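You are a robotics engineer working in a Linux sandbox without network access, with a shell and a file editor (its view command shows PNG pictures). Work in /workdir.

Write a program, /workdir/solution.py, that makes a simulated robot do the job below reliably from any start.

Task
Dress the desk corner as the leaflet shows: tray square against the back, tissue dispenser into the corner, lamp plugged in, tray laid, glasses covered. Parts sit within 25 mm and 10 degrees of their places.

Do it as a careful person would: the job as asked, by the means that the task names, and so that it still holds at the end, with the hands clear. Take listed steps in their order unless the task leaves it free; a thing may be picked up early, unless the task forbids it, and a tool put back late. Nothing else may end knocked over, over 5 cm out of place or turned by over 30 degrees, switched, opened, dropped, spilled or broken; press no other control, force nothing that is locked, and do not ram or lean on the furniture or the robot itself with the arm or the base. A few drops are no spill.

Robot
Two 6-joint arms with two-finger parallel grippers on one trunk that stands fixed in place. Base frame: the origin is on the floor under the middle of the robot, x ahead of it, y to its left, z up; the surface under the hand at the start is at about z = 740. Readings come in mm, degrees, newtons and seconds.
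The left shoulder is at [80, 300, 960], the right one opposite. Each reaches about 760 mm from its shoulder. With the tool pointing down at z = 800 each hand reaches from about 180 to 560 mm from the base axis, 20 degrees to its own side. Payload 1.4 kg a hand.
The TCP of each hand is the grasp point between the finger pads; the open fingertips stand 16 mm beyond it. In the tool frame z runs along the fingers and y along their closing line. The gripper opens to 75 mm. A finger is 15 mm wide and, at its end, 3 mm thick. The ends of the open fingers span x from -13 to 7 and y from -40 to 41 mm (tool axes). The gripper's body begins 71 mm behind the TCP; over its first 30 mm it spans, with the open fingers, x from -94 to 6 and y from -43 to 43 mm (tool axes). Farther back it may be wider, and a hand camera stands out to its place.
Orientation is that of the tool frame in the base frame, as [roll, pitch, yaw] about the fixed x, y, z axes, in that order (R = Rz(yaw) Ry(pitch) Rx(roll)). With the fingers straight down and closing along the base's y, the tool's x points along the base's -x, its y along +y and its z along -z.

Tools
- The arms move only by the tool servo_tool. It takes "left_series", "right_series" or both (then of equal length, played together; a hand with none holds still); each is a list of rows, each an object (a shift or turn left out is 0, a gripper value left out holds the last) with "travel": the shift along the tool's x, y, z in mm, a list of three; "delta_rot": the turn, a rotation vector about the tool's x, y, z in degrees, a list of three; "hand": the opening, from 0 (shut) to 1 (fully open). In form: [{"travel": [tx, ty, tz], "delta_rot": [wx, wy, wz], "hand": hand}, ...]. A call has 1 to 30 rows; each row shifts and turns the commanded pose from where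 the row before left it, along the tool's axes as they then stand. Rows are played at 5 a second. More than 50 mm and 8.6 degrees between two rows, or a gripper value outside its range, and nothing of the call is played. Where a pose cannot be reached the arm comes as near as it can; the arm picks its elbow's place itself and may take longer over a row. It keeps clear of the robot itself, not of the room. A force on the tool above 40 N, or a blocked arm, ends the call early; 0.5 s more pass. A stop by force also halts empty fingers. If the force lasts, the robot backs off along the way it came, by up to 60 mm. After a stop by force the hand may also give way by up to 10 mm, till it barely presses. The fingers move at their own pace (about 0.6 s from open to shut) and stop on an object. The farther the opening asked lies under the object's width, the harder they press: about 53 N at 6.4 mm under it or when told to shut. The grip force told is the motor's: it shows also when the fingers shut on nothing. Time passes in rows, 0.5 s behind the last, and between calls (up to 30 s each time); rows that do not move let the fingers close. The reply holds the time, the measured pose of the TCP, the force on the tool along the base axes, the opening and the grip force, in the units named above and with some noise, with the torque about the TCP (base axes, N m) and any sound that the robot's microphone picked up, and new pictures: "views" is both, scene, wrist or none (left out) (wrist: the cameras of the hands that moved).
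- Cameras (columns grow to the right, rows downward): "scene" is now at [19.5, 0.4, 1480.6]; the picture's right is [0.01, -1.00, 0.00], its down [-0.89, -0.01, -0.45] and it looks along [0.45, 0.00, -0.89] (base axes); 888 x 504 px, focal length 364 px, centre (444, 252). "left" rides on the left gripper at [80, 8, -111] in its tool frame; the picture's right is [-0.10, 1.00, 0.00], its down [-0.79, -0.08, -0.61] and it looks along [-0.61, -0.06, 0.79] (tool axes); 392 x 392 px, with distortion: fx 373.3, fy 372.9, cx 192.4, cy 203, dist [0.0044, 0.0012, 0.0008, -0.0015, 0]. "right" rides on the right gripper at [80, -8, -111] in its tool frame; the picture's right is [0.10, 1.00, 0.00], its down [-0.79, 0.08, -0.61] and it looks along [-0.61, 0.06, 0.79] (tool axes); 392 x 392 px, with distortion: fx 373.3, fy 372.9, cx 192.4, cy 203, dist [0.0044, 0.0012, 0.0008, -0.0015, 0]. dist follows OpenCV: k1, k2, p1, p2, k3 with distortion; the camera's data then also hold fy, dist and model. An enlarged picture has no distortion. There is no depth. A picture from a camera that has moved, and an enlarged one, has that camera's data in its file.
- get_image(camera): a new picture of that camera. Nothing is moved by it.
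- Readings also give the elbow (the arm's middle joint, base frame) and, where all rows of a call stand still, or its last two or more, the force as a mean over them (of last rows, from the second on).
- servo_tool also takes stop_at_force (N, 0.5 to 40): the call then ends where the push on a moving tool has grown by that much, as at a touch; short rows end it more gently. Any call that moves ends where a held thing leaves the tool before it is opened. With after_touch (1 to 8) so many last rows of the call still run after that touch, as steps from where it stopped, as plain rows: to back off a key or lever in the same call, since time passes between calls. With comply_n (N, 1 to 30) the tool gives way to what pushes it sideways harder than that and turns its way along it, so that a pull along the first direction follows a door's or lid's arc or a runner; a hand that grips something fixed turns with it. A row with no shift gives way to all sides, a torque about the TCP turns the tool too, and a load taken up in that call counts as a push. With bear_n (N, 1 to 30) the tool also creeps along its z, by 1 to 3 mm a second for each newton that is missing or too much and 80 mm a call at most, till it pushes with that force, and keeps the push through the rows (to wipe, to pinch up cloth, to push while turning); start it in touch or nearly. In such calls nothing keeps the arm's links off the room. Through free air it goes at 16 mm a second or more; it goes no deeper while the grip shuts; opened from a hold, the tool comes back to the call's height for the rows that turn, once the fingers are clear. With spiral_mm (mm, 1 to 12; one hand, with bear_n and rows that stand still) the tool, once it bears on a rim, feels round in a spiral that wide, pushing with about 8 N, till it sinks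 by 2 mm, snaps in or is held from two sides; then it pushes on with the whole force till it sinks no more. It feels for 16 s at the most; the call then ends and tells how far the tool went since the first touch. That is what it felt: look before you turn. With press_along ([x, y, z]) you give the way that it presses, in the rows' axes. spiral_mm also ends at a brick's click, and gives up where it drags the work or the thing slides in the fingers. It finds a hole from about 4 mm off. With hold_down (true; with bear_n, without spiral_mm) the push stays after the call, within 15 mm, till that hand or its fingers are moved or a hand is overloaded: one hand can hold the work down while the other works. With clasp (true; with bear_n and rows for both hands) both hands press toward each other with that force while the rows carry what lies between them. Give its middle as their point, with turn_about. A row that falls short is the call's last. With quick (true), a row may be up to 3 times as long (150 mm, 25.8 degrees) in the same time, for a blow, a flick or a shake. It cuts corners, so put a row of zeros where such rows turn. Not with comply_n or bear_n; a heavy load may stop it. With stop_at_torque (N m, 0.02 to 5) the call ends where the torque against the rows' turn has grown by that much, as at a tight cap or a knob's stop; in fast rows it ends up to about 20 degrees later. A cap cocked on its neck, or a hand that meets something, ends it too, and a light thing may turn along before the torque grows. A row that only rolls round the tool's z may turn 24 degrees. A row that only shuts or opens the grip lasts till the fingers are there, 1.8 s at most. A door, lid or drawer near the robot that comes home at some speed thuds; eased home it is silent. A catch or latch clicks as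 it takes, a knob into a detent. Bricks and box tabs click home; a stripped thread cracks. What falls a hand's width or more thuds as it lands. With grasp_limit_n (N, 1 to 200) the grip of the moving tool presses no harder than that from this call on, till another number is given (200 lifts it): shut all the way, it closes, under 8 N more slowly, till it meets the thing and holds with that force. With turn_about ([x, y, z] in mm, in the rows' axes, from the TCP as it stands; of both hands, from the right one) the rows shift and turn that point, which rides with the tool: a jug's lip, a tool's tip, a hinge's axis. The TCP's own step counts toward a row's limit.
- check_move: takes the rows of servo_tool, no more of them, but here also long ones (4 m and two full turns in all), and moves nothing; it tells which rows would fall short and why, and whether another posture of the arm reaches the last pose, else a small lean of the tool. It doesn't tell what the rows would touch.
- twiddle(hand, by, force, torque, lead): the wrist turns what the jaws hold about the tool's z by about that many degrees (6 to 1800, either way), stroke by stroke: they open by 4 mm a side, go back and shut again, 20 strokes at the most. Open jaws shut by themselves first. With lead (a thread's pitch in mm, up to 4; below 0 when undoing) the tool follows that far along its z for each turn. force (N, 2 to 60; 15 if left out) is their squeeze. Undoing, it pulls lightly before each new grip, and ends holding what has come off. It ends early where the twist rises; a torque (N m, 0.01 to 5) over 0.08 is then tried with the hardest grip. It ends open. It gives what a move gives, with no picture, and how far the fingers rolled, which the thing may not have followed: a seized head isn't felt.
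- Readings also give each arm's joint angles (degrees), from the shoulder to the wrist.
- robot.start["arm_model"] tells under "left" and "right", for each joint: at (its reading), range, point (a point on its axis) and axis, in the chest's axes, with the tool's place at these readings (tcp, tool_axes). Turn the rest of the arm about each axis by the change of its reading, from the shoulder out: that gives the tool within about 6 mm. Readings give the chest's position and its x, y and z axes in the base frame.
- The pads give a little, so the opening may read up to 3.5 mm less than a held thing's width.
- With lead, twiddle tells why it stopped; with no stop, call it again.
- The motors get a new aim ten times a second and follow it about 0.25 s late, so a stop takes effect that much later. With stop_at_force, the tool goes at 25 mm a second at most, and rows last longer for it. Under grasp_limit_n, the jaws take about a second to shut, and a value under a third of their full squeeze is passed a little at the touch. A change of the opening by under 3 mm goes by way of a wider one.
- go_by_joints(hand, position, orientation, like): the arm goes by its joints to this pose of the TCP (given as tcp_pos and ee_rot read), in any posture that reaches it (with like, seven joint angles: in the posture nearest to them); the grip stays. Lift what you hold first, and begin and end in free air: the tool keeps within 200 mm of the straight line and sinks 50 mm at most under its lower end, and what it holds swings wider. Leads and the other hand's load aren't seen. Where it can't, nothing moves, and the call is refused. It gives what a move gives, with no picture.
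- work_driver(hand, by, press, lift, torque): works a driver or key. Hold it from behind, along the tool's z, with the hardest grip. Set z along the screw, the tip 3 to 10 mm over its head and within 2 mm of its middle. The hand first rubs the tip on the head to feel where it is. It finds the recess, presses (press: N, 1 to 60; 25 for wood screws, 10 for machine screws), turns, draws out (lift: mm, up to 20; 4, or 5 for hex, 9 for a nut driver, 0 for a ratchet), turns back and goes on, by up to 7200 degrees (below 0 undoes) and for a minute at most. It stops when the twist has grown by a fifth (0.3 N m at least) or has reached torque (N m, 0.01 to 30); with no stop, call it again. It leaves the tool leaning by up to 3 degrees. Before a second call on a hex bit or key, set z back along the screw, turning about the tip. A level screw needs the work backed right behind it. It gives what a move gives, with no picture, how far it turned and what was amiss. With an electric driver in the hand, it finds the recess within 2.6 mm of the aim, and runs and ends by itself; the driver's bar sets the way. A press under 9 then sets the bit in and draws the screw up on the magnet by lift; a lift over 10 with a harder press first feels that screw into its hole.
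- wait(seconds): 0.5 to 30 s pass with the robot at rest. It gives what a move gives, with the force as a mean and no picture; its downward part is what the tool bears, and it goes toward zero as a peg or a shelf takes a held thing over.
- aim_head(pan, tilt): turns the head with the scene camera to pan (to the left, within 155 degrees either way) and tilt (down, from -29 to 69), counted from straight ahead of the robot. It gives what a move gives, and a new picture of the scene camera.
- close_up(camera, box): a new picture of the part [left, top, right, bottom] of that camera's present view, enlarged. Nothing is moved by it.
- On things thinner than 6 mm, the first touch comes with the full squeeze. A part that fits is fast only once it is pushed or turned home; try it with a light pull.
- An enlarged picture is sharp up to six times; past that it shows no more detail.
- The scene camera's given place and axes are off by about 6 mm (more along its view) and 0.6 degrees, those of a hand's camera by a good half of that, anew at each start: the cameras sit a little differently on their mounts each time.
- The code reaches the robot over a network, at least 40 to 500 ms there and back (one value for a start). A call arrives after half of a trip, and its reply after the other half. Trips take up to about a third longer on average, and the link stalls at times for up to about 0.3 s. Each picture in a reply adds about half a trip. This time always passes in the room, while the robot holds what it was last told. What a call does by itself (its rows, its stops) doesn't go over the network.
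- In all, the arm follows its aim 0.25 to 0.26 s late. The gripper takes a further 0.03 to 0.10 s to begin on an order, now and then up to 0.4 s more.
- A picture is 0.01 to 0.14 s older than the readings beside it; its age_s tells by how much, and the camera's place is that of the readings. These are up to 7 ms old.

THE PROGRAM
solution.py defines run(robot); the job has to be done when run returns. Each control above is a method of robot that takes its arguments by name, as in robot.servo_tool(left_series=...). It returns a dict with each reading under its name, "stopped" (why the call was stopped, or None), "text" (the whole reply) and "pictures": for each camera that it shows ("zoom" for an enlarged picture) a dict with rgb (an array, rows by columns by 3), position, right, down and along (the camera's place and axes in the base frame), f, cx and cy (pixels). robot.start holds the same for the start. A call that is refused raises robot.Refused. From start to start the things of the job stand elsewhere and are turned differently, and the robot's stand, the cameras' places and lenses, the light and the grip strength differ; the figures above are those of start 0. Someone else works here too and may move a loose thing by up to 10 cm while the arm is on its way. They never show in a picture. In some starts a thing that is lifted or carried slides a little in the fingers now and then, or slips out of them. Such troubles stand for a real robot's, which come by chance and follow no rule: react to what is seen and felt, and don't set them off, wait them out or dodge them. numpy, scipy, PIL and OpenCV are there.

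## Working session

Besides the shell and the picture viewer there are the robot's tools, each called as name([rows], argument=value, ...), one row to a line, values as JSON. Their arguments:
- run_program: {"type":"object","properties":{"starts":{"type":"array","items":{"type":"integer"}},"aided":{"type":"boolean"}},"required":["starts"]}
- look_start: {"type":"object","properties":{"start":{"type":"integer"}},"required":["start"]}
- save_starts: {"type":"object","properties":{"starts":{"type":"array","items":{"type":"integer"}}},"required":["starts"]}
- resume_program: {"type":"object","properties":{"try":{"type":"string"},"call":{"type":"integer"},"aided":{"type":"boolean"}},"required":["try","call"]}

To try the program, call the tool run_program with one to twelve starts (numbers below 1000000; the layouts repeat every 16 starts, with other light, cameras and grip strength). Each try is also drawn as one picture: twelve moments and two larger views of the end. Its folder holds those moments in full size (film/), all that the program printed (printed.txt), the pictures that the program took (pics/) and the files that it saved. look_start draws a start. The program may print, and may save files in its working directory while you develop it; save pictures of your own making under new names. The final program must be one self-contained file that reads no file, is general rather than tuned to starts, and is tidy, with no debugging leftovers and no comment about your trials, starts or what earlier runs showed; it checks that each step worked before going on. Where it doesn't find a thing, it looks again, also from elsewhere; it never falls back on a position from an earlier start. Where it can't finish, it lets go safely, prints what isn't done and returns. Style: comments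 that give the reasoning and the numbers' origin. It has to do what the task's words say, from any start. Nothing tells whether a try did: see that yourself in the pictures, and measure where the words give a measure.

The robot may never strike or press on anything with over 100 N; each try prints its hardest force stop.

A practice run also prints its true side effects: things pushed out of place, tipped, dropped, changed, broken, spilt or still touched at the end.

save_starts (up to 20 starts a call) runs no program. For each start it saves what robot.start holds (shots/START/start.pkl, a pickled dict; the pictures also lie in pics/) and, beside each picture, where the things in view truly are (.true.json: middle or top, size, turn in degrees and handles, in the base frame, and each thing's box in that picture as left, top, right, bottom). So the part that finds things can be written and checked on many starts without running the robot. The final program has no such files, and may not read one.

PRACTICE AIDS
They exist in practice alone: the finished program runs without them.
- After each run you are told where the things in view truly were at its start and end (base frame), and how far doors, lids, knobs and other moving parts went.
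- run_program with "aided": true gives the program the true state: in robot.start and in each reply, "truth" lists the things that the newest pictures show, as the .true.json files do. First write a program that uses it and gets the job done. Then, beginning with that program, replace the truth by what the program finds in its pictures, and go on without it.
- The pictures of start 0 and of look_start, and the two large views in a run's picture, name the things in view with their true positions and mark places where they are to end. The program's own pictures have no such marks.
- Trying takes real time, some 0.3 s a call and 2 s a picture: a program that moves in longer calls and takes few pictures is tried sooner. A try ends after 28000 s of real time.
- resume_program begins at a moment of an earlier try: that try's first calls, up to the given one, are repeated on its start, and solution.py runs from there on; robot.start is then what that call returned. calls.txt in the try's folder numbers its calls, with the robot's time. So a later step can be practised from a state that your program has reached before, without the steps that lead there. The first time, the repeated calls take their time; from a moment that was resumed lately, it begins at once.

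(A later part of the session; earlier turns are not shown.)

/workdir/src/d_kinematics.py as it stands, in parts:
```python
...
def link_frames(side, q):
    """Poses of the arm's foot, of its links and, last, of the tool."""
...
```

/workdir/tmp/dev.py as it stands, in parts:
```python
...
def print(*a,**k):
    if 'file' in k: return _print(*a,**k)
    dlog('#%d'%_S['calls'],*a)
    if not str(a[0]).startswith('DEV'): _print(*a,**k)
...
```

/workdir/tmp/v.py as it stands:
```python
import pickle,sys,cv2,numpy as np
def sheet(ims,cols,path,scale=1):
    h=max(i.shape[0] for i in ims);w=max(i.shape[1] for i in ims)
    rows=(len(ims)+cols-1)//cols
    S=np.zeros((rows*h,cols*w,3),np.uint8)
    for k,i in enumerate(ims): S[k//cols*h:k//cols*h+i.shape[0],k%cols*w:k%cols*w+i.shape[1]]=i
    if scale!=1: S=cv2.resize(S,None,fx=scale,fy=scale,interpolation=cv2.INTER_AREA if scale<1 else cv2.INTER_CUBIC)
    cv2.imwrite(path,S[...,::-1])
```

View /workdir/tmp/b.png

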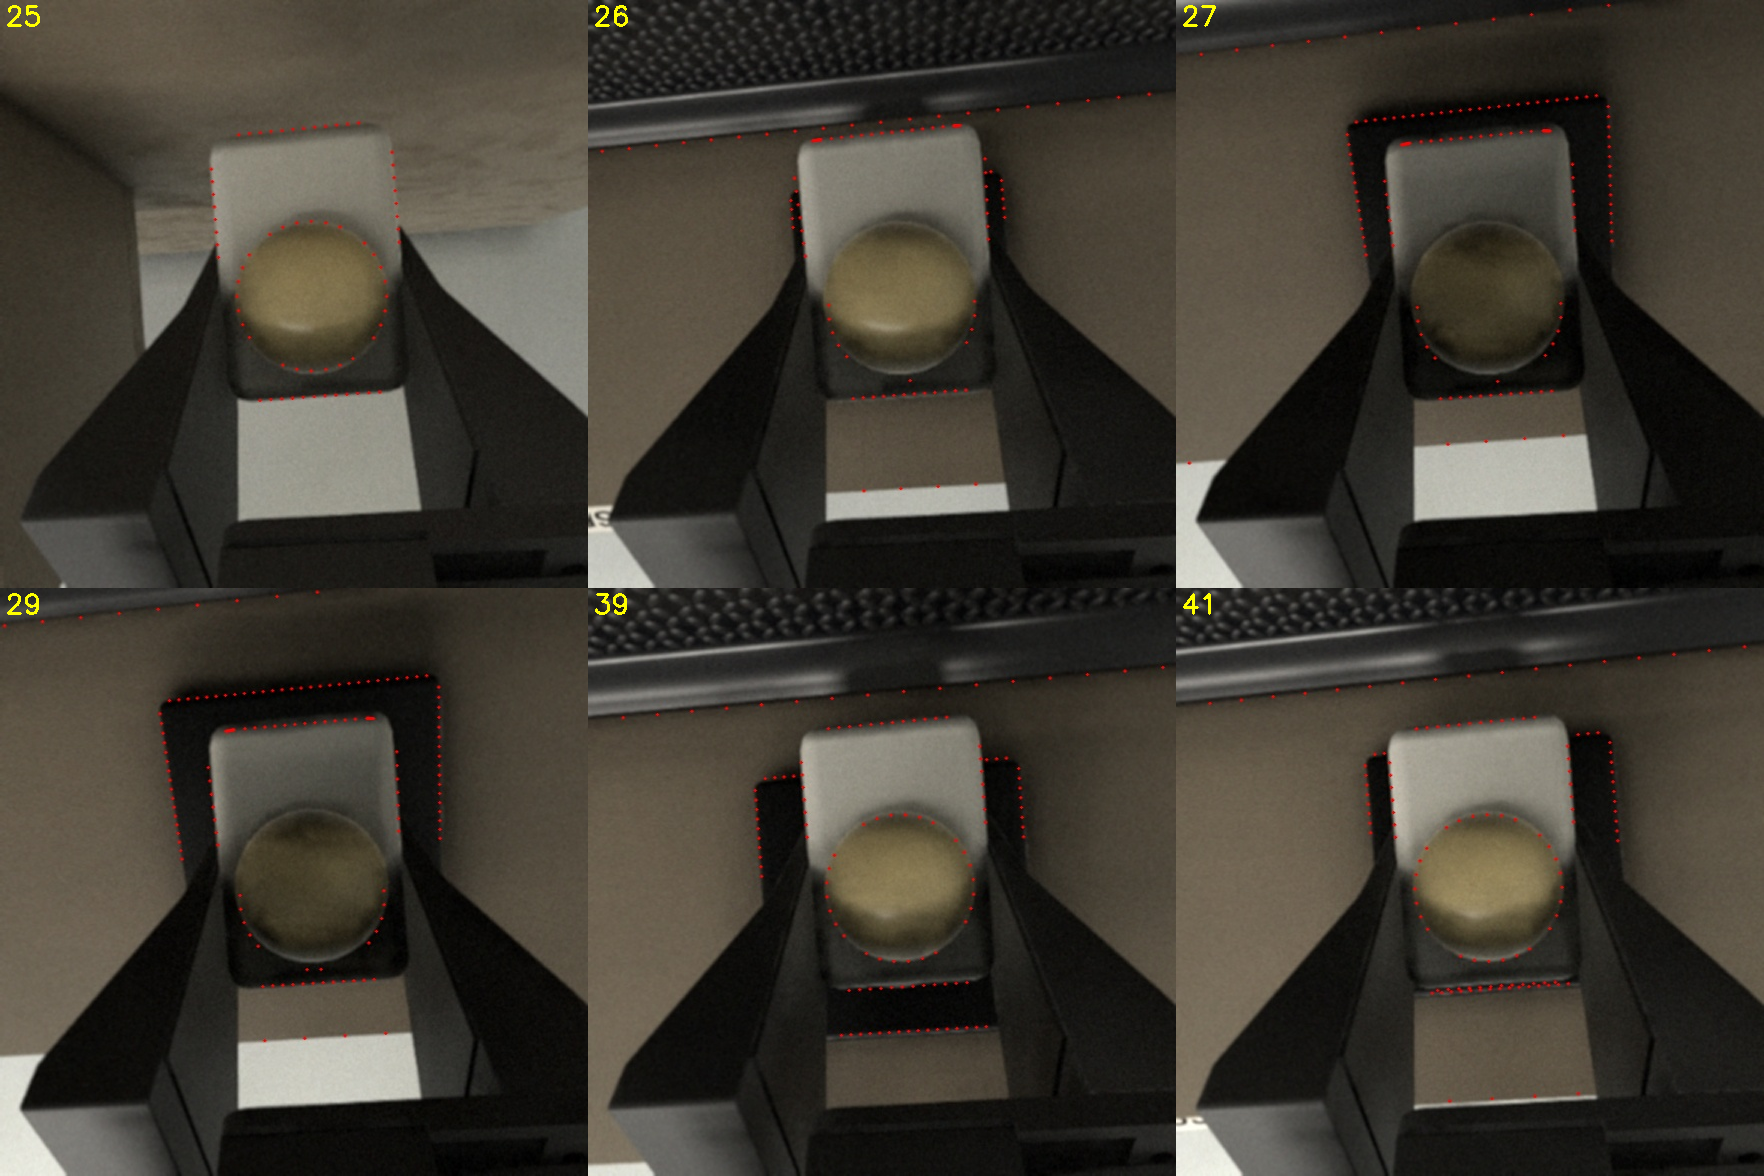

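View /workdir/tmp/a.png

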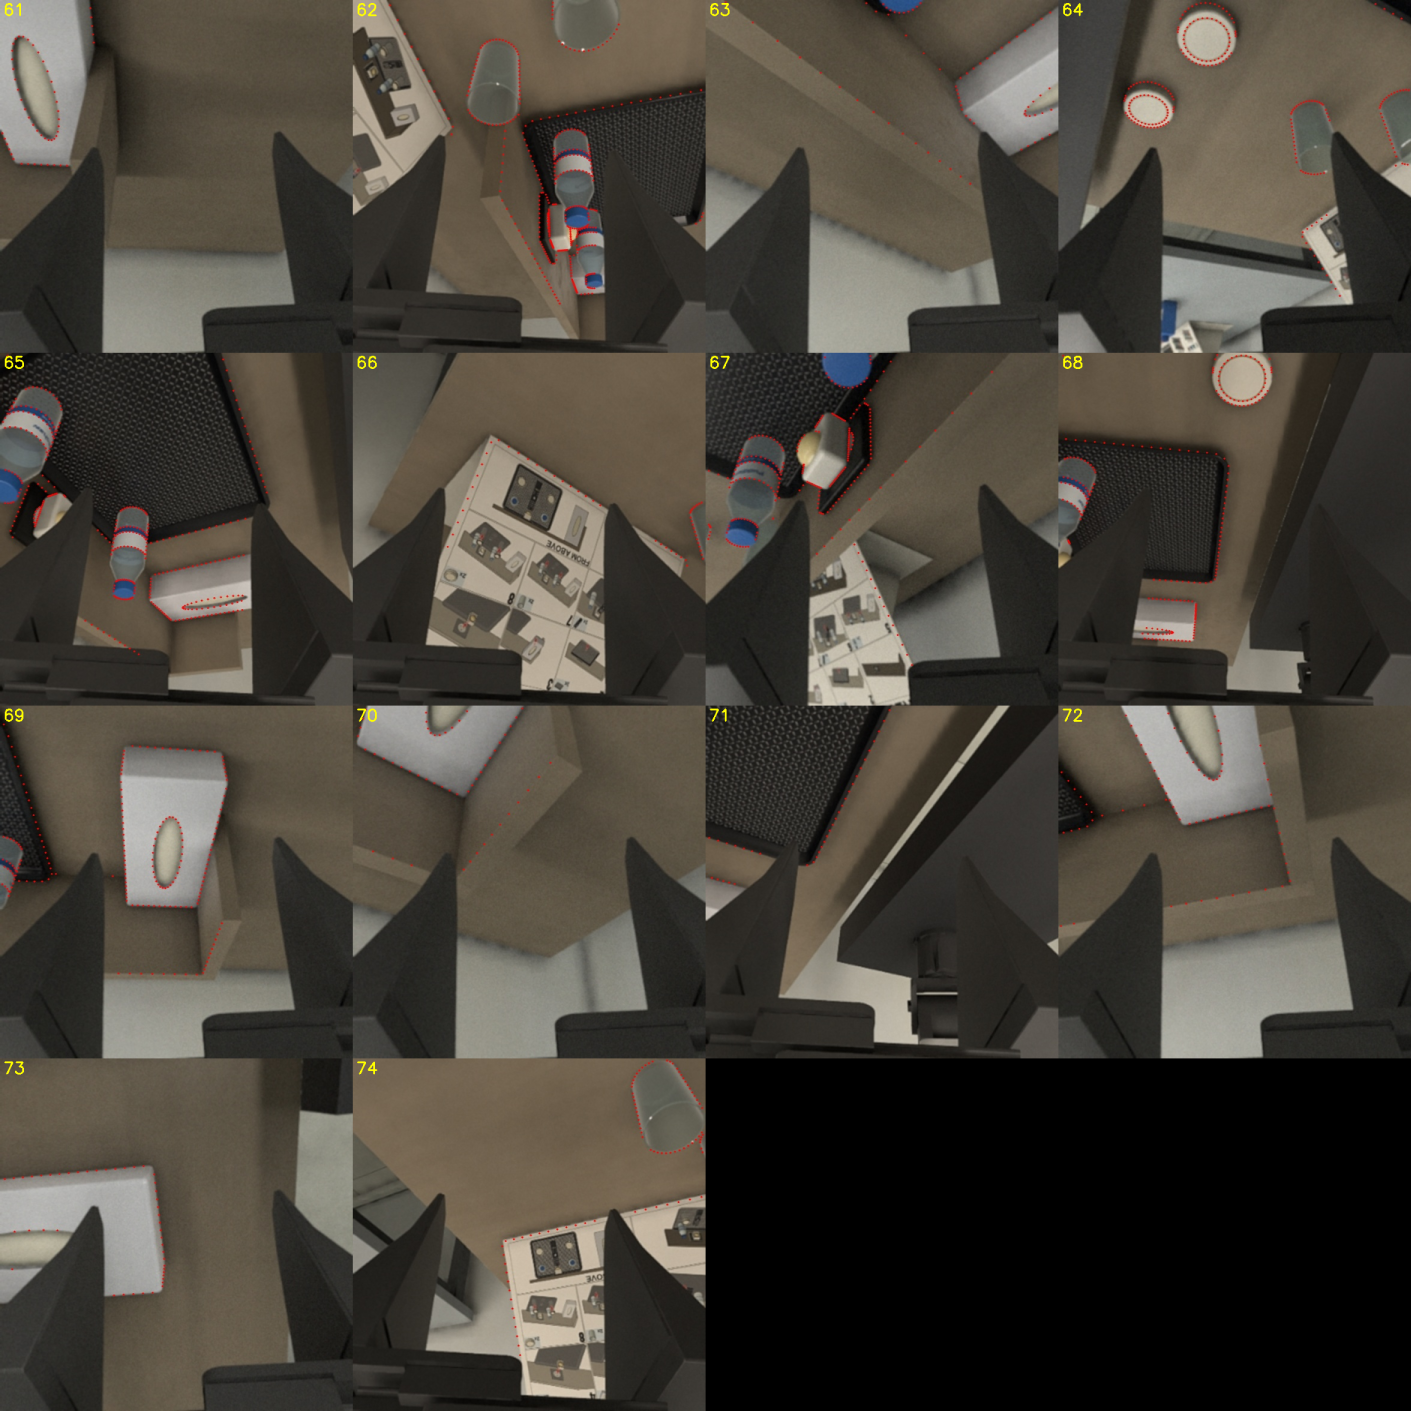

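View /workdir/runs/024_start9/film.png

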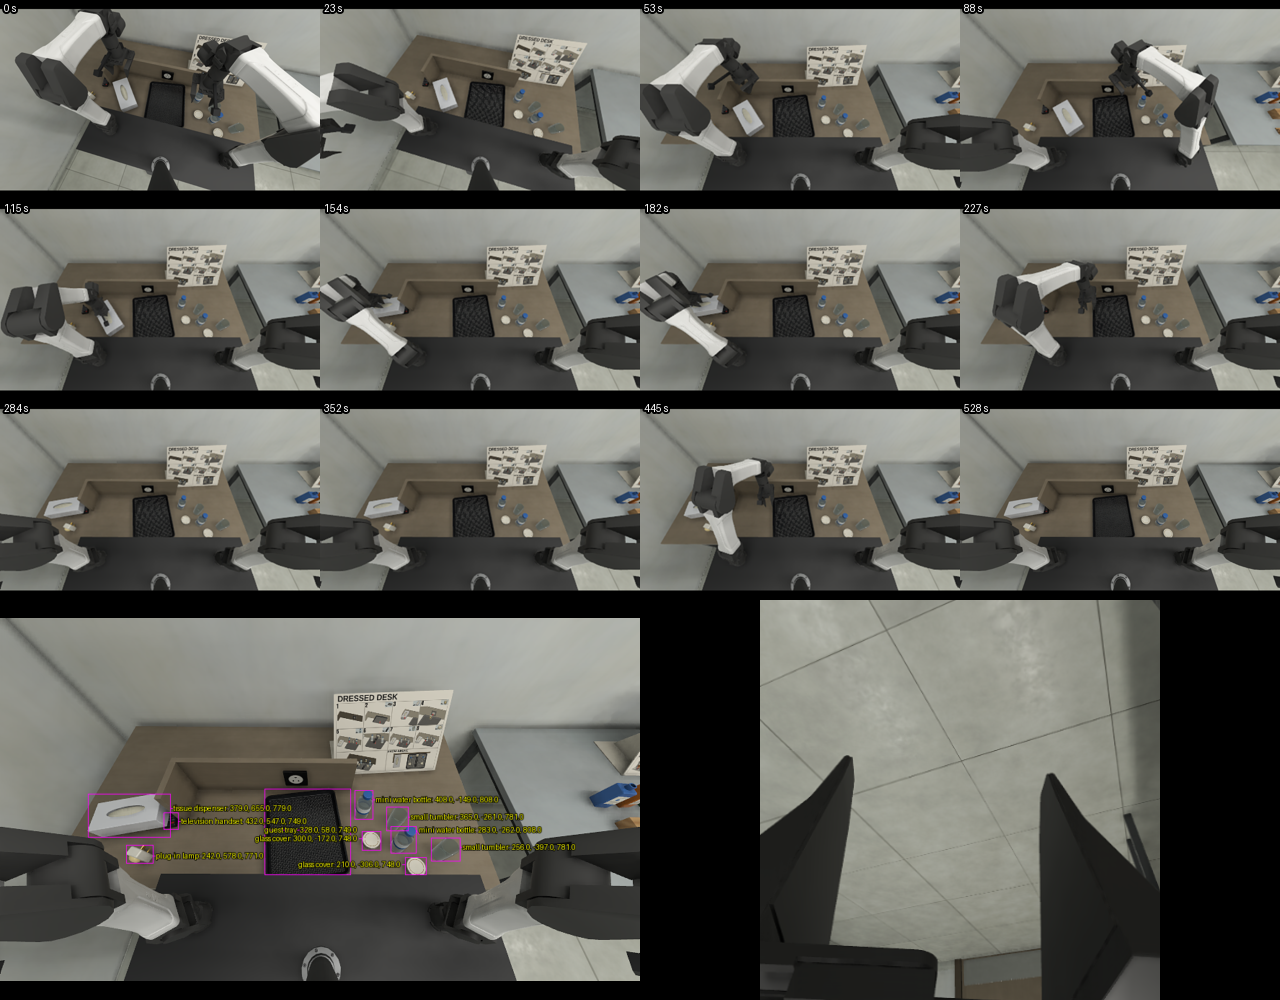

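```bash
cd /workdir && awk -F'[# ]' '$2>=18 && $2<=150' runs/024_start9/dev.txt | cut -c1-190; echo; awk -F'[# ]' '$2>=185 && $2<=225' runs/024_start11/dev.txt | cut -c1-190; echo; grep -E 'tips|\*lam|stopped|holes' runs/024_start14/dev.txt | cut -c1-150 | awk 'NR<12 || NR>34'
```

```text
#26 g001 l [ 260.  -68. 1008.] d [-11.9 -10.8  -4.5] [-0.8 -4.3 -1.6] n379 sh0.86 u2.6 bot:0.6/0.9/0.6(-0,-1,1) bot:0.6/0.9/0.8(1,-1,1) cov:1.0/0.8/0.9(1,-1,1) cov:1.0/0.6/1.0(1,0,0) tum:0.9
#28 g002 l [ 183.   83. 1003.] d [ 2.5 -0.  -3.2] [ 0.1 -0.2  0.3] n251 sh0.93 u2.7 des:0.8/1.0/0.8 tra:1.0/1.0/0.5(0,-1,-0,-0d) bot:1.0/1.0/0.1(0,-2,1) cov:1.0/0.6/0.5(1,-1,1)
#30 g003 l [390. 302. 998.] d [ 1.2  1.3 -0.7] [-0.   0.3  0.2] n197 sh0.91 u1.2 des:0.8/1.0/1.0 tra:0.9/0.7/0.4(-0,-0,-0,-0d)
#36 g004 r [ 298. -214. 1005.] d [-1.9 -2.4 -2.2] [ 0.  -1.4 -1.5] n401 sh0.92 u1.4 des:0.6/0.9/0.8 tra:1.0/0.8/0.7(0,-0,-0,-0d) tis:0.9/1.0/0.6(0,1,0,0d) bot:1.0/1.0/1.0(-0,-1,1) cov:1.0/1.
#38 g005 r [ 253. -139. 1000.] d [-0.7  0.   0.1] [ 0.3  0.3 -0. ] n310 sh0.98 u1.1 des:1.0/1.0/0.3 tra:1.0/1.0/0.2(0,-0,-0,-0d) bot:0.9/1.0/1.0(0,-1,1) bot:0.7/1.0/0.6(0,-1,0) cov:1.0/1.0/0
#40 g006 r [ 373.  -37. 1002.] d [ 0.3  0.3 -1.6] [-0.  -0.  -0.2] n199 sh0.99 u1.4 des:0.7/1.0/1.0 tra:1.0/1.0/0.4(0,-0,-0,-0d) tis:1.0/1.0/0.1(0,1,0,0d)
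#47 s007 tra(1,-0,-0,-0d) tis(0,0,0,0d) bot(-0,-1,1) bot(0,-0,0) lam(1,-0,-0,-1d tilt90) cov(1,-1,1) cov(0,-1,1) remMISSING tum(0,-0,-0) tum(1,0,-0)
#47 DEV move left tissue dispenser 1.4 [375.6 654.8 740. ] False 3
#50 g008 l [274. 318. 892.] d [-0.7 -0.9  1. ] [-0.   0.1 -0. ] n58 sh1.00 u0.9 tis:1.0/1.0/0.5(-0,0,0,0d)
#52 g009 l [292. 334. 849.] d [ 0.4 -0.4  0.1] [-0.1  0.1  0.1] n53 sh1.00 u0.7 tis:1.0/1.0/0.4(0,1,0,0d)
#57 DEV took tissue dispenser 28.8 [-0.3  0.2  1.1]
#59 g010 l [309. 349. 840.] d [-0.4  1.2 -0.1] [-0.   0.  -0.2]  *tis:1.0/1.0/0.3(-0,1,0,0d tilt1)
#62 g011 l [375. 651. 837.] d [ 1.  -0.6 -0.1] [ 0.  -0.   0.1]  *tis:0.7/0.9/0.3(-1,1,-1,0d tilt1)
#68 DEV put tissue dispenser [ 1.1 -2.4  9.7 -0.3 -0.3 -0.3]
#68 something lies under the tissue dispenser
#71 g012 l [374. 654. 842.] d [-0.7 -0.5 -1.1] [ 0.1 -0.1 -0.1]  *tis:0.7/1.0/0.3(-2,2,-1,-0d tilt6)
#77 DEV put tissue dispenser [ 1.9 -1.   9.5 -0.2 -0.5  0. ]
#77 something lies under the tissue dispenser
#80 g013 l [374. 651. 840.] d [ 1.3 -1.5 -0.4] [ 0.  -0.1  0.1]  *tis:0.6/1.0/0.3(-1,1,-1,-0d tilt6)
#86 DEV put tissue dispenser [ 4.3 -2.  10.3 -0.3 -1.  -0.1]
#86 something lies under the tissue dispenser
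#87 REPLY servo_tool stopped in row 1 (left hand): the force on the tool changed by as much as was asked; the commanded pose now lies on the row's line, as far along as the tool got
#87 the left arm stopped: stopped in row 1 (left hand): the force on the tool changed by as much as was asked; the commanded pose now lies on the row's line, as far along as the tool got
#96 s014 tra(1,-0,-1,-0d) tisMISSING bot(-0,-1,1) bot(0,-0,0) lam(1,-0,-0,-1d tilt90) cov(1,-1,1) cov(0,-1,1) remMISSING tum(0,0,-0) tum(0,0,-0)
#96 DEV slide left 31 13 [129.  -47.6  24.1]
#100 g015 l [339. 191. 863.] d [-0.   0.2 -0. ] [-0. -0. -0.] n20 sh0.86 u0.6 tra:1.0/0.9/0.2(0,-0,-1,-0d)
#102 g016 l [349. 192. 813.] d [0.1 0.  0. ] [ 0. -0.  0.] n18 sh0.85 u0.7 tra:1.0/0.8/0.2(-0,-0,-1,-0d)
#103 REPLY servo_tool the left forearm leant on something, up to 21 N|stops so far: 1|stopped in row 9 (left hand): the arm was blocked; the commanded pose is now the measured one
#103 the left arm stopped: stopped in row 9 (left hand): the arm was blocked; the commanded pose is now the measured one
#104 REPLY servo_tool stops so far: 1
#105 REPLY servo_tool stops so far: 1
#106 REPLY servo_tool stops so far: 1
#107 REPLY servo_tool stops so far: 1
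#108 REPLY servo_tool stops so far: 1
#109 REPLY go_by_joints stops so far: 1
#113 s017 tra(1,-0,-1,-0d) tisMISSING bot(-0,-1,1) bot(0,-0,0) lam(1,-0,-0,-1d tilt90) cov(1,-1,1) cov(0,-1,1) remMISSING tum(0,-0,-0) tum(1,0,-0)
#113 DEV slide left 31 13 [129.  -47.6  24.1]
#114 REPLY servo_tool stops so far: 1
#115 REPLY servo_tool stops so far: 1
#116 REPLY servo_tool stops so far: 1
#117 REPLY servo_tool stops so far: 1
#117 g018 l [339. 190. 862.] d [-0.   0.1 -0. ] [-0. -0. -0.] n20 sh0.90 u1.1 tra:1.0/0.9/0.2(0,-1,-1,-0d)
#118 REPLY servo_tool stops so far: 1
#119 REPLY servo_tool stops so far: 1
#119 g019 l [347. 192. 813.] d [-0.   0.1 -0. ] [-0. -0. -0.] n18 sh0.87 u0.4 tra:1.0/0.9/0.2(0,-0,-1,-0d)
#120 REPLY servo_tool the left forearm leant on something, up to 12 N|stops so far: 2|stopped in row 5 (left hand): the arm was blocked; the commanded pose is now the measured one
#120 the left arm stopped: stopped in row 5 (left hand): the arm was blocked; the commanded pose is now the measured one
#121 REPLY servo_tool stops so far: 2
#122 REPLY servo_tool stops so far: 2
#123 REPLY servo_tool stops so far: 2
#124 REPLY servo_tool stops so far: 2
#125 REPLY servo_tool stops so far: 2
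#126 REPLY go_by_joints stops so far: 2
#130 s020 tra(1,-0,-1,-0d) tisMISSING bot(-0,-1,1) bot(0,-0,0) lam(1,-0,-0,-1d tilt90) cov(1,-1,1) cov(0,-1,1) remMISSING tum(0,-0,-0) tum(1,0,-0)
#130 DEV slide left 31 13 [129.  -47.6  24.1]
#131 REPLY servo_tool stops so far: 2
#132 REPLY servo_tool stops so far: 2
#133 REPLY servo_tool stops so far: 2
#134 REPLY servo_tool stops so far: 2
#134 g021 l [338. 191. 864.] d [-0.1 -0.  -0. ] [ 0.   0.  -0.1] n19 sh0.87 u0.6 tra:1.0/0.9/0.2(0,-0,-1,-0d)
#135 REPLY servo_tool stops so far: 2
#136 REPLY servo_tool stops so far: 2
#136 g022 l [347. 192. 813.] d [-0.  0.  0.] [ 0.  0. -0.] n18 sh0.89 u0.3 tra:1.0/0.9/0.2(0,-0,-1,-0d)
#137 REPLY servo_tool the left forearm leant on something, up to 25 N|stops so far: 3|stopped in row 8 (left hand): the arm was blocked; the commanded pose is now the measured one
#137 the left arm stopped: stopped in row 8 (left hand): the arm was blocked; the commanded pose is now the measured one
#138 REPLY servo_tool stops so far: 3
#139 REPLY servo_tool stops so far: 3
#140 REPLY servo_tool stops so far: 3
#141 REPLY servo_tool stops so far: 3
#142 REPLY servo_tool stops so far: 3
#143 REPLY go_by_joints stops so far: 3
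#147 s023 tra(1,-0,-1,-0d) tisMISSING bot(-0,-1,1) bot(0,-0,0) lam(1,-0,-0,-1d tilt90) cov(1,-1,1) cov(0,-1,1) remMISSING tum(0,-0,-0) tum(1,0,-0)
#147 DEV slide left 31 13 [129.  -47.6  24.1]
#148 REPLY servo_tool stops so far: 3
#149 REPLY servo_tool stops so far: 3
#150 REPLY servo_tool stops so far: 3

#190 DEV put bottle [ 1.6 -0.1  1.4  0.1 -0.2 -0. ]
#194 g039 r [380.  56. 894.] d [ 0.2 -0.5  0.5] [ 0.2 -0.1 -0. ] n207 sh0.99 u1.1 des:1.0/1.0/0.1 tis:0.6/1.0/0.2(-0,1,-0,0d) bot:0.6/1.0/1.0(-1,-0,1) lam:1.0/1.0/0.2(1,0,-1,-1d tilt89)
#201 s040 tra(4,-0,-0,0d) tis(-0,-0,-0,-0d) bot(0,-0,1) bot(1,-1,0) lam(1,-0,-1,-0d tilt89) cov(1,-0,1) cov(-0,-1,1) rem(2,1,0,0d) tum(1,-1,-0) tum(-0,-0,-0)
#201 DEV move right bottle 5.2 [ 446.5 -115.   744. ] True 13
#205 g041 r [ 543. -151.  936.] d [-0.6 -0.8 -0. ] [ 0. -0.  0.] n21 sh0.90 u1.3 bot:1.0/0.9/0.5(1,-0,0)
#207 g042 r [ 558. -150.  903.] d [-0.1  0.  -0.1] [-0.  0. -0.] n6 sh1.00 u0.4
#207 the bottle is not where it was
#217 s043 tra(4,-0,-0,0d) tis(-0,-0,-0,-0d) bot(0,-0,1) bot(1,-1,0) lam(1,-0,-1,-1d tilt89) cov(1,-0,1) cov(-0,-1,1) rem(2,1,0,0d) tum(1,-1,-0) tum(-0,-0,-0)
#217 DEV move right bottle 5.2 [ 446.5 -115.   744. ] True 13
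#221 g044 r [ 540. -151.  935.] d [ 0.1 -0.  -0.1] [-0. -0.  0.] n19 sh1.00 u0.9 bot:0.8/1.0/0.5(1,-0,0)
#223 g045 r [ 556. -151.  903.] d [-0.1  0.   0.1] [ 0.  0. -0.] n6 sh1.00 u0.4
#223 the bottle is not where it was

#118 g022 l [203. 417. 824.] d [0.  0.1 0.1] [-0.  0. -0.]  *lam:0.7/0.9/0.9(0,-0,-1,0d tilt90)
#121 g023 l [330. 506. 824.] d [0. 0. 0.] [0. 0. 0.]  *lam:0.9/1.0/1.0(-1,-1,1,0d tilt90)
#144 g028 l [326. 503. 812.] d [ 0.  0. -0.] [ 0. -0.  0.]  *lam:0.1/0.9/1.0(2,1,1,1d tilt90)
#147 g029 l [419. -60. 832.] d [0.  0.2 0.1] [-0.   0.1  0. ] n13 sh0.69 u1.1 *lam:0.2/0.9/1.0(0,-1,2,1d tilt90) des:1.0/0.7/0.2X
#149 g030 l [448. -62. 829.] d [ 1.1 -0.9 -0.5] [ 0.1  0.1 -0.1] n44 sh0.80 u1.0 *lam:0.2/0.8/1.0(-2,0,2,1d tilt90) des:1.0/0.8/0.2
#151 g031 l [463. -60. 827.] d [ 0.8 -0.3  0.8] [0.  0.  0.2] n37 sh1.00 u2.0 *lam:0.2/0.9/1.0(-3,0,1,1d tilt81) des:1.0/1.0/0.3
#155 g032 l [464. -60. 829.] d [0.3 0.2 0.7] [0.  0.1 0.2] n39 sh0.97 u1.2 *lam:0.2/0.9/1.0(-3,-0,0,1d tilt80) des:0.9/1.0/0.3
#156 DEV tips [-3.8  1.9 -2.1] 0 (-2,1,1,1d tilt80)
#157 DEV tips [-4.3  0.9 -3.5] 2.5 (-3,-0,0,1d tilt80)
#158 DEV tips [-4.5  0.5 -3.6] 5 (-3,-1,0,1d tilt80)
#159 DEV tips [-5.3 -0.7 -3.6] 8 (-4,-2,0,1d tilt80)
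#194 DEV tips [-4.1  0.2 -4.4] 2.5 (-3,-0,0,1d tilt79)
#195 DEV tips [-4.5 -0.6 -4.4] 5 (-3,-1,0,1d tilt79)
#196 DEV tips [-5.1 -1.6 -4.3] 8 (-4,-2,1,0d tilt79)
#196 the lamp's pins did not find their holes
#200 g039 l [418. -79. 815.] d [-0.2 -0.8 -0.5] [ 0.1 -0.2 -0.1] n61 sh0.93 u1.1 *lam:-0.4/0.8/1.0(-3,1,-0,-0d tilt80) des:-0.1/0.9/0.3
#228 g044 l [418. -78. 818.] d [-0.1  1.   0.4] [-0.1 -0.  -0.1] n79 sh0.81 u1.7 *lam:-0.5/0.8/1.0(-2,-1,-1,0d tilt90) des:-0.4/0.8/0.3
#230 g045 l [421. -60. 831.] d [ 0.4 -0.   0.2] [-0.1 -0.   0. ] n16 sh0.75 u1.6 *lam:-0.4/0.8/1.0(1,1,1,1d tilt90) des:1.0/0.8/0.2
#232 g046 l [451. -59. 830.] d [ 0.3 -0.9  0.9] [0.1 0.  0. ] n34 sh1.00 u1.4 *lam:-0.4/0.9/1.0(-3,-0,-0,-0d tilt81) des:-0.1/1.0/0.2
#234 g047 l [463. -58. 828.] d [-0.2 -0.1  0. ] [ 0.1 -0.   0.1] n39 sh1.00 u0.5 *lam:-0.5/0.9/1.0(-2,-1,1,-0d tilt81) des:-0.0/1.0/0.3
#238 g048 l [465. -60. 829.] d [ 0.3 -0.2  0.3] [ 0.  -0.   0.1] n40 sh1.00 u1.1 *lam:-0.4/0.9/1.0(-2,0,0,-0d tilt82) des:0.0/1.0/0.3
#239 DEV tips [-3.5  1.3 -2.7] 0 (-2,-0,0,-0d tilt82)
#240 DEV tips [-4.   0.7 -4. ] 2.5 (-3,-1,-0,1d tilt81)
#241 DEV tips [-4.1  0.  -3.8] 5 (-3,-1,0,1d tilt81)
#242 DEV tips [-4.8 -1.1 -3.7] 8 (-3,-2,0,0d tilt82)
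#243 DEV tips [-4.3  0.7 -1.8] 3 (-3,-1,-0,0d tilt82)
#245 DEV tips [ 1.9 -0.2  3.8] 2.5 (-3,-1,-0,0d tilt83)
#246 DEV tips [ 2.2 -1.   3.3] 5 (-2,-1,-1,-0d tilt83)
#247 DEV tips [ 2.1 -1.9  3.3] 8 (-4,-2,-1,-0d tilt83)
#249 g049 l [470. -61. 834.] d [-0.7  1.4  1.2] [-0.1 -0.1  0.1] n48 sh1.00 u3.2 *lam:-0.5/0.9/0.9(-4,-1,1,0d tilt85) des:-0.2/1.0/0.3
#251 g050 l [470. -61. 834.] d [-0.5  0.4  0.1] [ 0.1 -0.1  0.1] n48 sh1.00 u1.6 *lam:-0.5/0.9/0.9(-2,-1,-0,-0d tilt84) des:0.1/1.0/0.3
#255 g051 l [467. -61. 834.] d [-0.6  0.2 -0.1] [-0.  -0.1  0. ] n45 sh1.00 u2.0 *lam:-0.4/0.9/1.0(-3,-1,0,-0d tilt83) des:0.2/1.0/0.3
#256 DEV tips [1.9 2.  4.5] 0 (-1,1,1,0d tilt83)
#257 DEV tips [3.5 1.5 4.4] 2.5 (-1,1,0,0d tilt83)
#258 DEV tips [4.1 0.9 4.1] 5 (-1,0,0,0d tilt83)
#259 DEV tips [ 4.4 -0.   3.9] 8 (-1,-1,-0,0d tilt83)
#260 DEV tips [5.2 1.4 4.1] 3 (-0,1,0,0d tilt83)
#262 DEV tips [5.7 1.8 4.2] 2.5 (-1,1,0,0d tilt83)
#263 DEV tips [5.3 0.7 4. ] 5 (-1,0,0,0d tilt83)
#264 DEV tips [4.7 0.1 3.7] 8 (-2,-0,-0,0d tilt83)
#265 DEV tips [ 4.1 -1.4  3.1] 12 (-2,-2,-1,0d tilt83)
#266 DEV tips [ 4.1 -2.   3.3] 15 (-3,-2,-1,-0d tilt83)
#267 DEV tips [ 4.3 -2.9  3. ] 17 (-3,-3,-1,-0d tilt83)
#268 DEV tips [ 4.5 -3.1  2.9] 19 (-4,-3,-1,-0d tilt83)
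#269 DEV tips [ 4.6 -3.8  2.9] 21 (-4,-4,-1,-0d tilt83)
#270 REPLY servo_tool stops so far: 1|stopped in row 7 (left hand): the arm was blocked; the commanded pose is now the measured one
#270 the left arm stopped: stopped in row 7 (left hand): the arm was blocked; the commanded pose is now the measured one
#275 g052 l [424. -76. 816.] d [ 0.1  1.7 -0.3] [-0.2  0.1 -0.2] n143 sh0.89 u1.9 *lam:-0.4/0.8/1.0(-1,-1,-1,0d tilt84) des:-0.3/0.9/0.3 bot:0.0/0.9/0
#303 g057 l [429. -76. 815.] d [-0.3 -0.1  0.4] [0.2 0.  0.1] n171 sh0.73 u1.4 *lam:-0.4/0.8/1.0(1,-2,-0,1d tilt90) des:-0.4/0.8/0.3 bot:-0.4/0.6/0.6X
#305 g058 l [418. -60. 830.] d [-0.1  0.  -0.1] [-0.  0.  0.] n13 sh0.69 u0.3 *lam:-0.4/0.9/1.0(-1,-0,1,0d tilt89) des:1.0/0.7/0.2X
#307 g059 l [450. -62. 830.] d [ 0.6 -1.1 -0.2] [0.2 0.1 0. ] n30 sh0.90 u1.4 *lam:-0.4/0.9/1.0(-2,0,1,0d tilt90) des:0.8/0.9/0.2
#309 g060 l [461. -62. 830.] d [-0.5 -0.2 -0.7] [ 0.  -0.  -0.1] n50 sh0.94 u2.0 *lam:-0.4/1.0/1.0(-0,-1,1,0d tilt89) des:0.5/0.9/0.3
#313 g061 l [464. -60. 830.] d [0.3 0.1 0.1] [-0.  -0.1 -0. ] n51 sh0.86 u1.7 *lam:-0.3/1.0/1.0(-2,-2,1,0d tilt90) des:0.4/0.9/0.2
#314 DEV tips [0.8 1.2 1. ] 0 (0,-0,0,0d tilt90)
#315 DEV tips [3.  0.4 0.9] 2.5 (-1,-0,0,0d tilt90)
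#316 DEV tips [ 4.3 -0.4  0.7] 5 (-1,-1,0,0d tilt90)
#317 DEV tips [ 7.4 -1.2  0.6] 8 (-2,-2,-0,0d tilt91)
#318 DEV tips [ 8.9 -2.3  0.3] 12 (-3,-3,-0,0d tilt90)
#319 DEV tips [ 9.2 -3.3  0.6] 15 (-2,-4,0,0d tilt90)
#320 REPLY servo_tool heard: snap|stops so far: 2|stopped in row 6 (left hand): the arm was blocked; the commanded pose is now the measured one
#320 the left arm stopped: stopped in row 6 (left hand): the arm was blocked; the commanded pose is now the measured one
```

```bash
cd /workdir && ls runs/024_start9/film; python3 -c "
import pickle,numpy as np,sys
sys.path.insert(0,'tmp')
from off import *
for r,ns in (('024_start9',(102,103,120,137)),('022_start1',(67,68,69))):
  for m in pickle.load(open('runs/%s/mov.pkl'%r,'rb')):
    if m['n'] in ns:
        F=link_frames(m['side'],m['q']); print(m['n'],m['side'],np.degrees(m['c'][-1]),np.degrees(m['q']),[f[:3,3].round() for f in F[2:]])
"; grep -h -o -E '^#[0-9]+ REPLY.*leant[^|]*' runs/02[124]*/dev.txt | wc -l; grep -l leant runs/02[124]*/dev.txt
```

```text
00_0s.png
01_23s.png
02_53s.png
03_88s.png
04_115s.png
05_154s.png
06_182s.png
07_227s.png
08_284s.png
09_352s.png
10_445s.png
11_528s.png
102 left [-14.4  40.1  94.3  61.    5.  -20.4] [-14.5  39.8  94.   61.3   5.1 -20.5] [array([ 243.,  253., 1163.]), array([ 454.,  198., 1037.]), array([436., 203., 965.]), array([436., 203., 965.]), array([348., 194., 817.])]
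103 left [-14.   47.6  93.5  53.9   4.8 -20. ] [-14.2  43.2  92.8  55.9   5.2 -20.2] [array([ 255.,  251., 1152.]), array([ 461.,  198., 1018.]), array([447., 202., 946.]), array([447., 202., 946.]), array([367., 191., 793.])]
120 left [-14.   47.7  93.3  54.    4.8 -20. ] [-14.4  41.8  94.4  59.    5.3 -20.4] [array([ 250.,  251., 1157.]), array([ 456.,  198., 1021.]), array([437., 203., 950.]), array([437., 203., 950.]), array([349., 194., 802.])]
137 left [-14.   47.7  93.4  53.9   4.9 -20. ] [-14.3  42.7  93.3  57.4   5.3 -20. ] [array([ 253.,  251., 1154.]), array([ 460.,  198., 1020.]), array([443., 203., 948.]), array([443., 203., 948.]), array([360., 192., 797.])]
67 right [32.3 49.6 87.2 46.2  2.1 31.7] [33.1 48.8 86.3 43.6 -2.9 32.5] [array([ 243., -181., 1134.]), array([ 424.,  -63., 1002.]), array([425., -62., 929.]), array([425., -62., 929.]), array([379., -54., 763.])]
68 right [30.7 48.3 84.9 34.8  3.7 38.9] [32.9 48.9 86.2 42.9 -2.6 34.3] [array([ 244., -181., 1134.]), array([ 425.,  -64., 1003.]), array([427., -63., 929.]), array([427., -63., 929.]), array([384., -52., 763.])]
69 right [33.5 48.7 86.4 43.2 -2.6 34.2] [33.4 48.8 86.4 42.8 -3.9 33.5] [array([ 243., -180., 1134.]), array([ 422.,  -61., 1002.]), array([424., -60., 929.]), array([424., -60., 929.]), array([379., -47., 763.])]
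22
runs/022_start1/dev.txt
runs/024_start11/dev.txt
runs/024_start13/dev.txt
runs/024_start9/dev.txt
```

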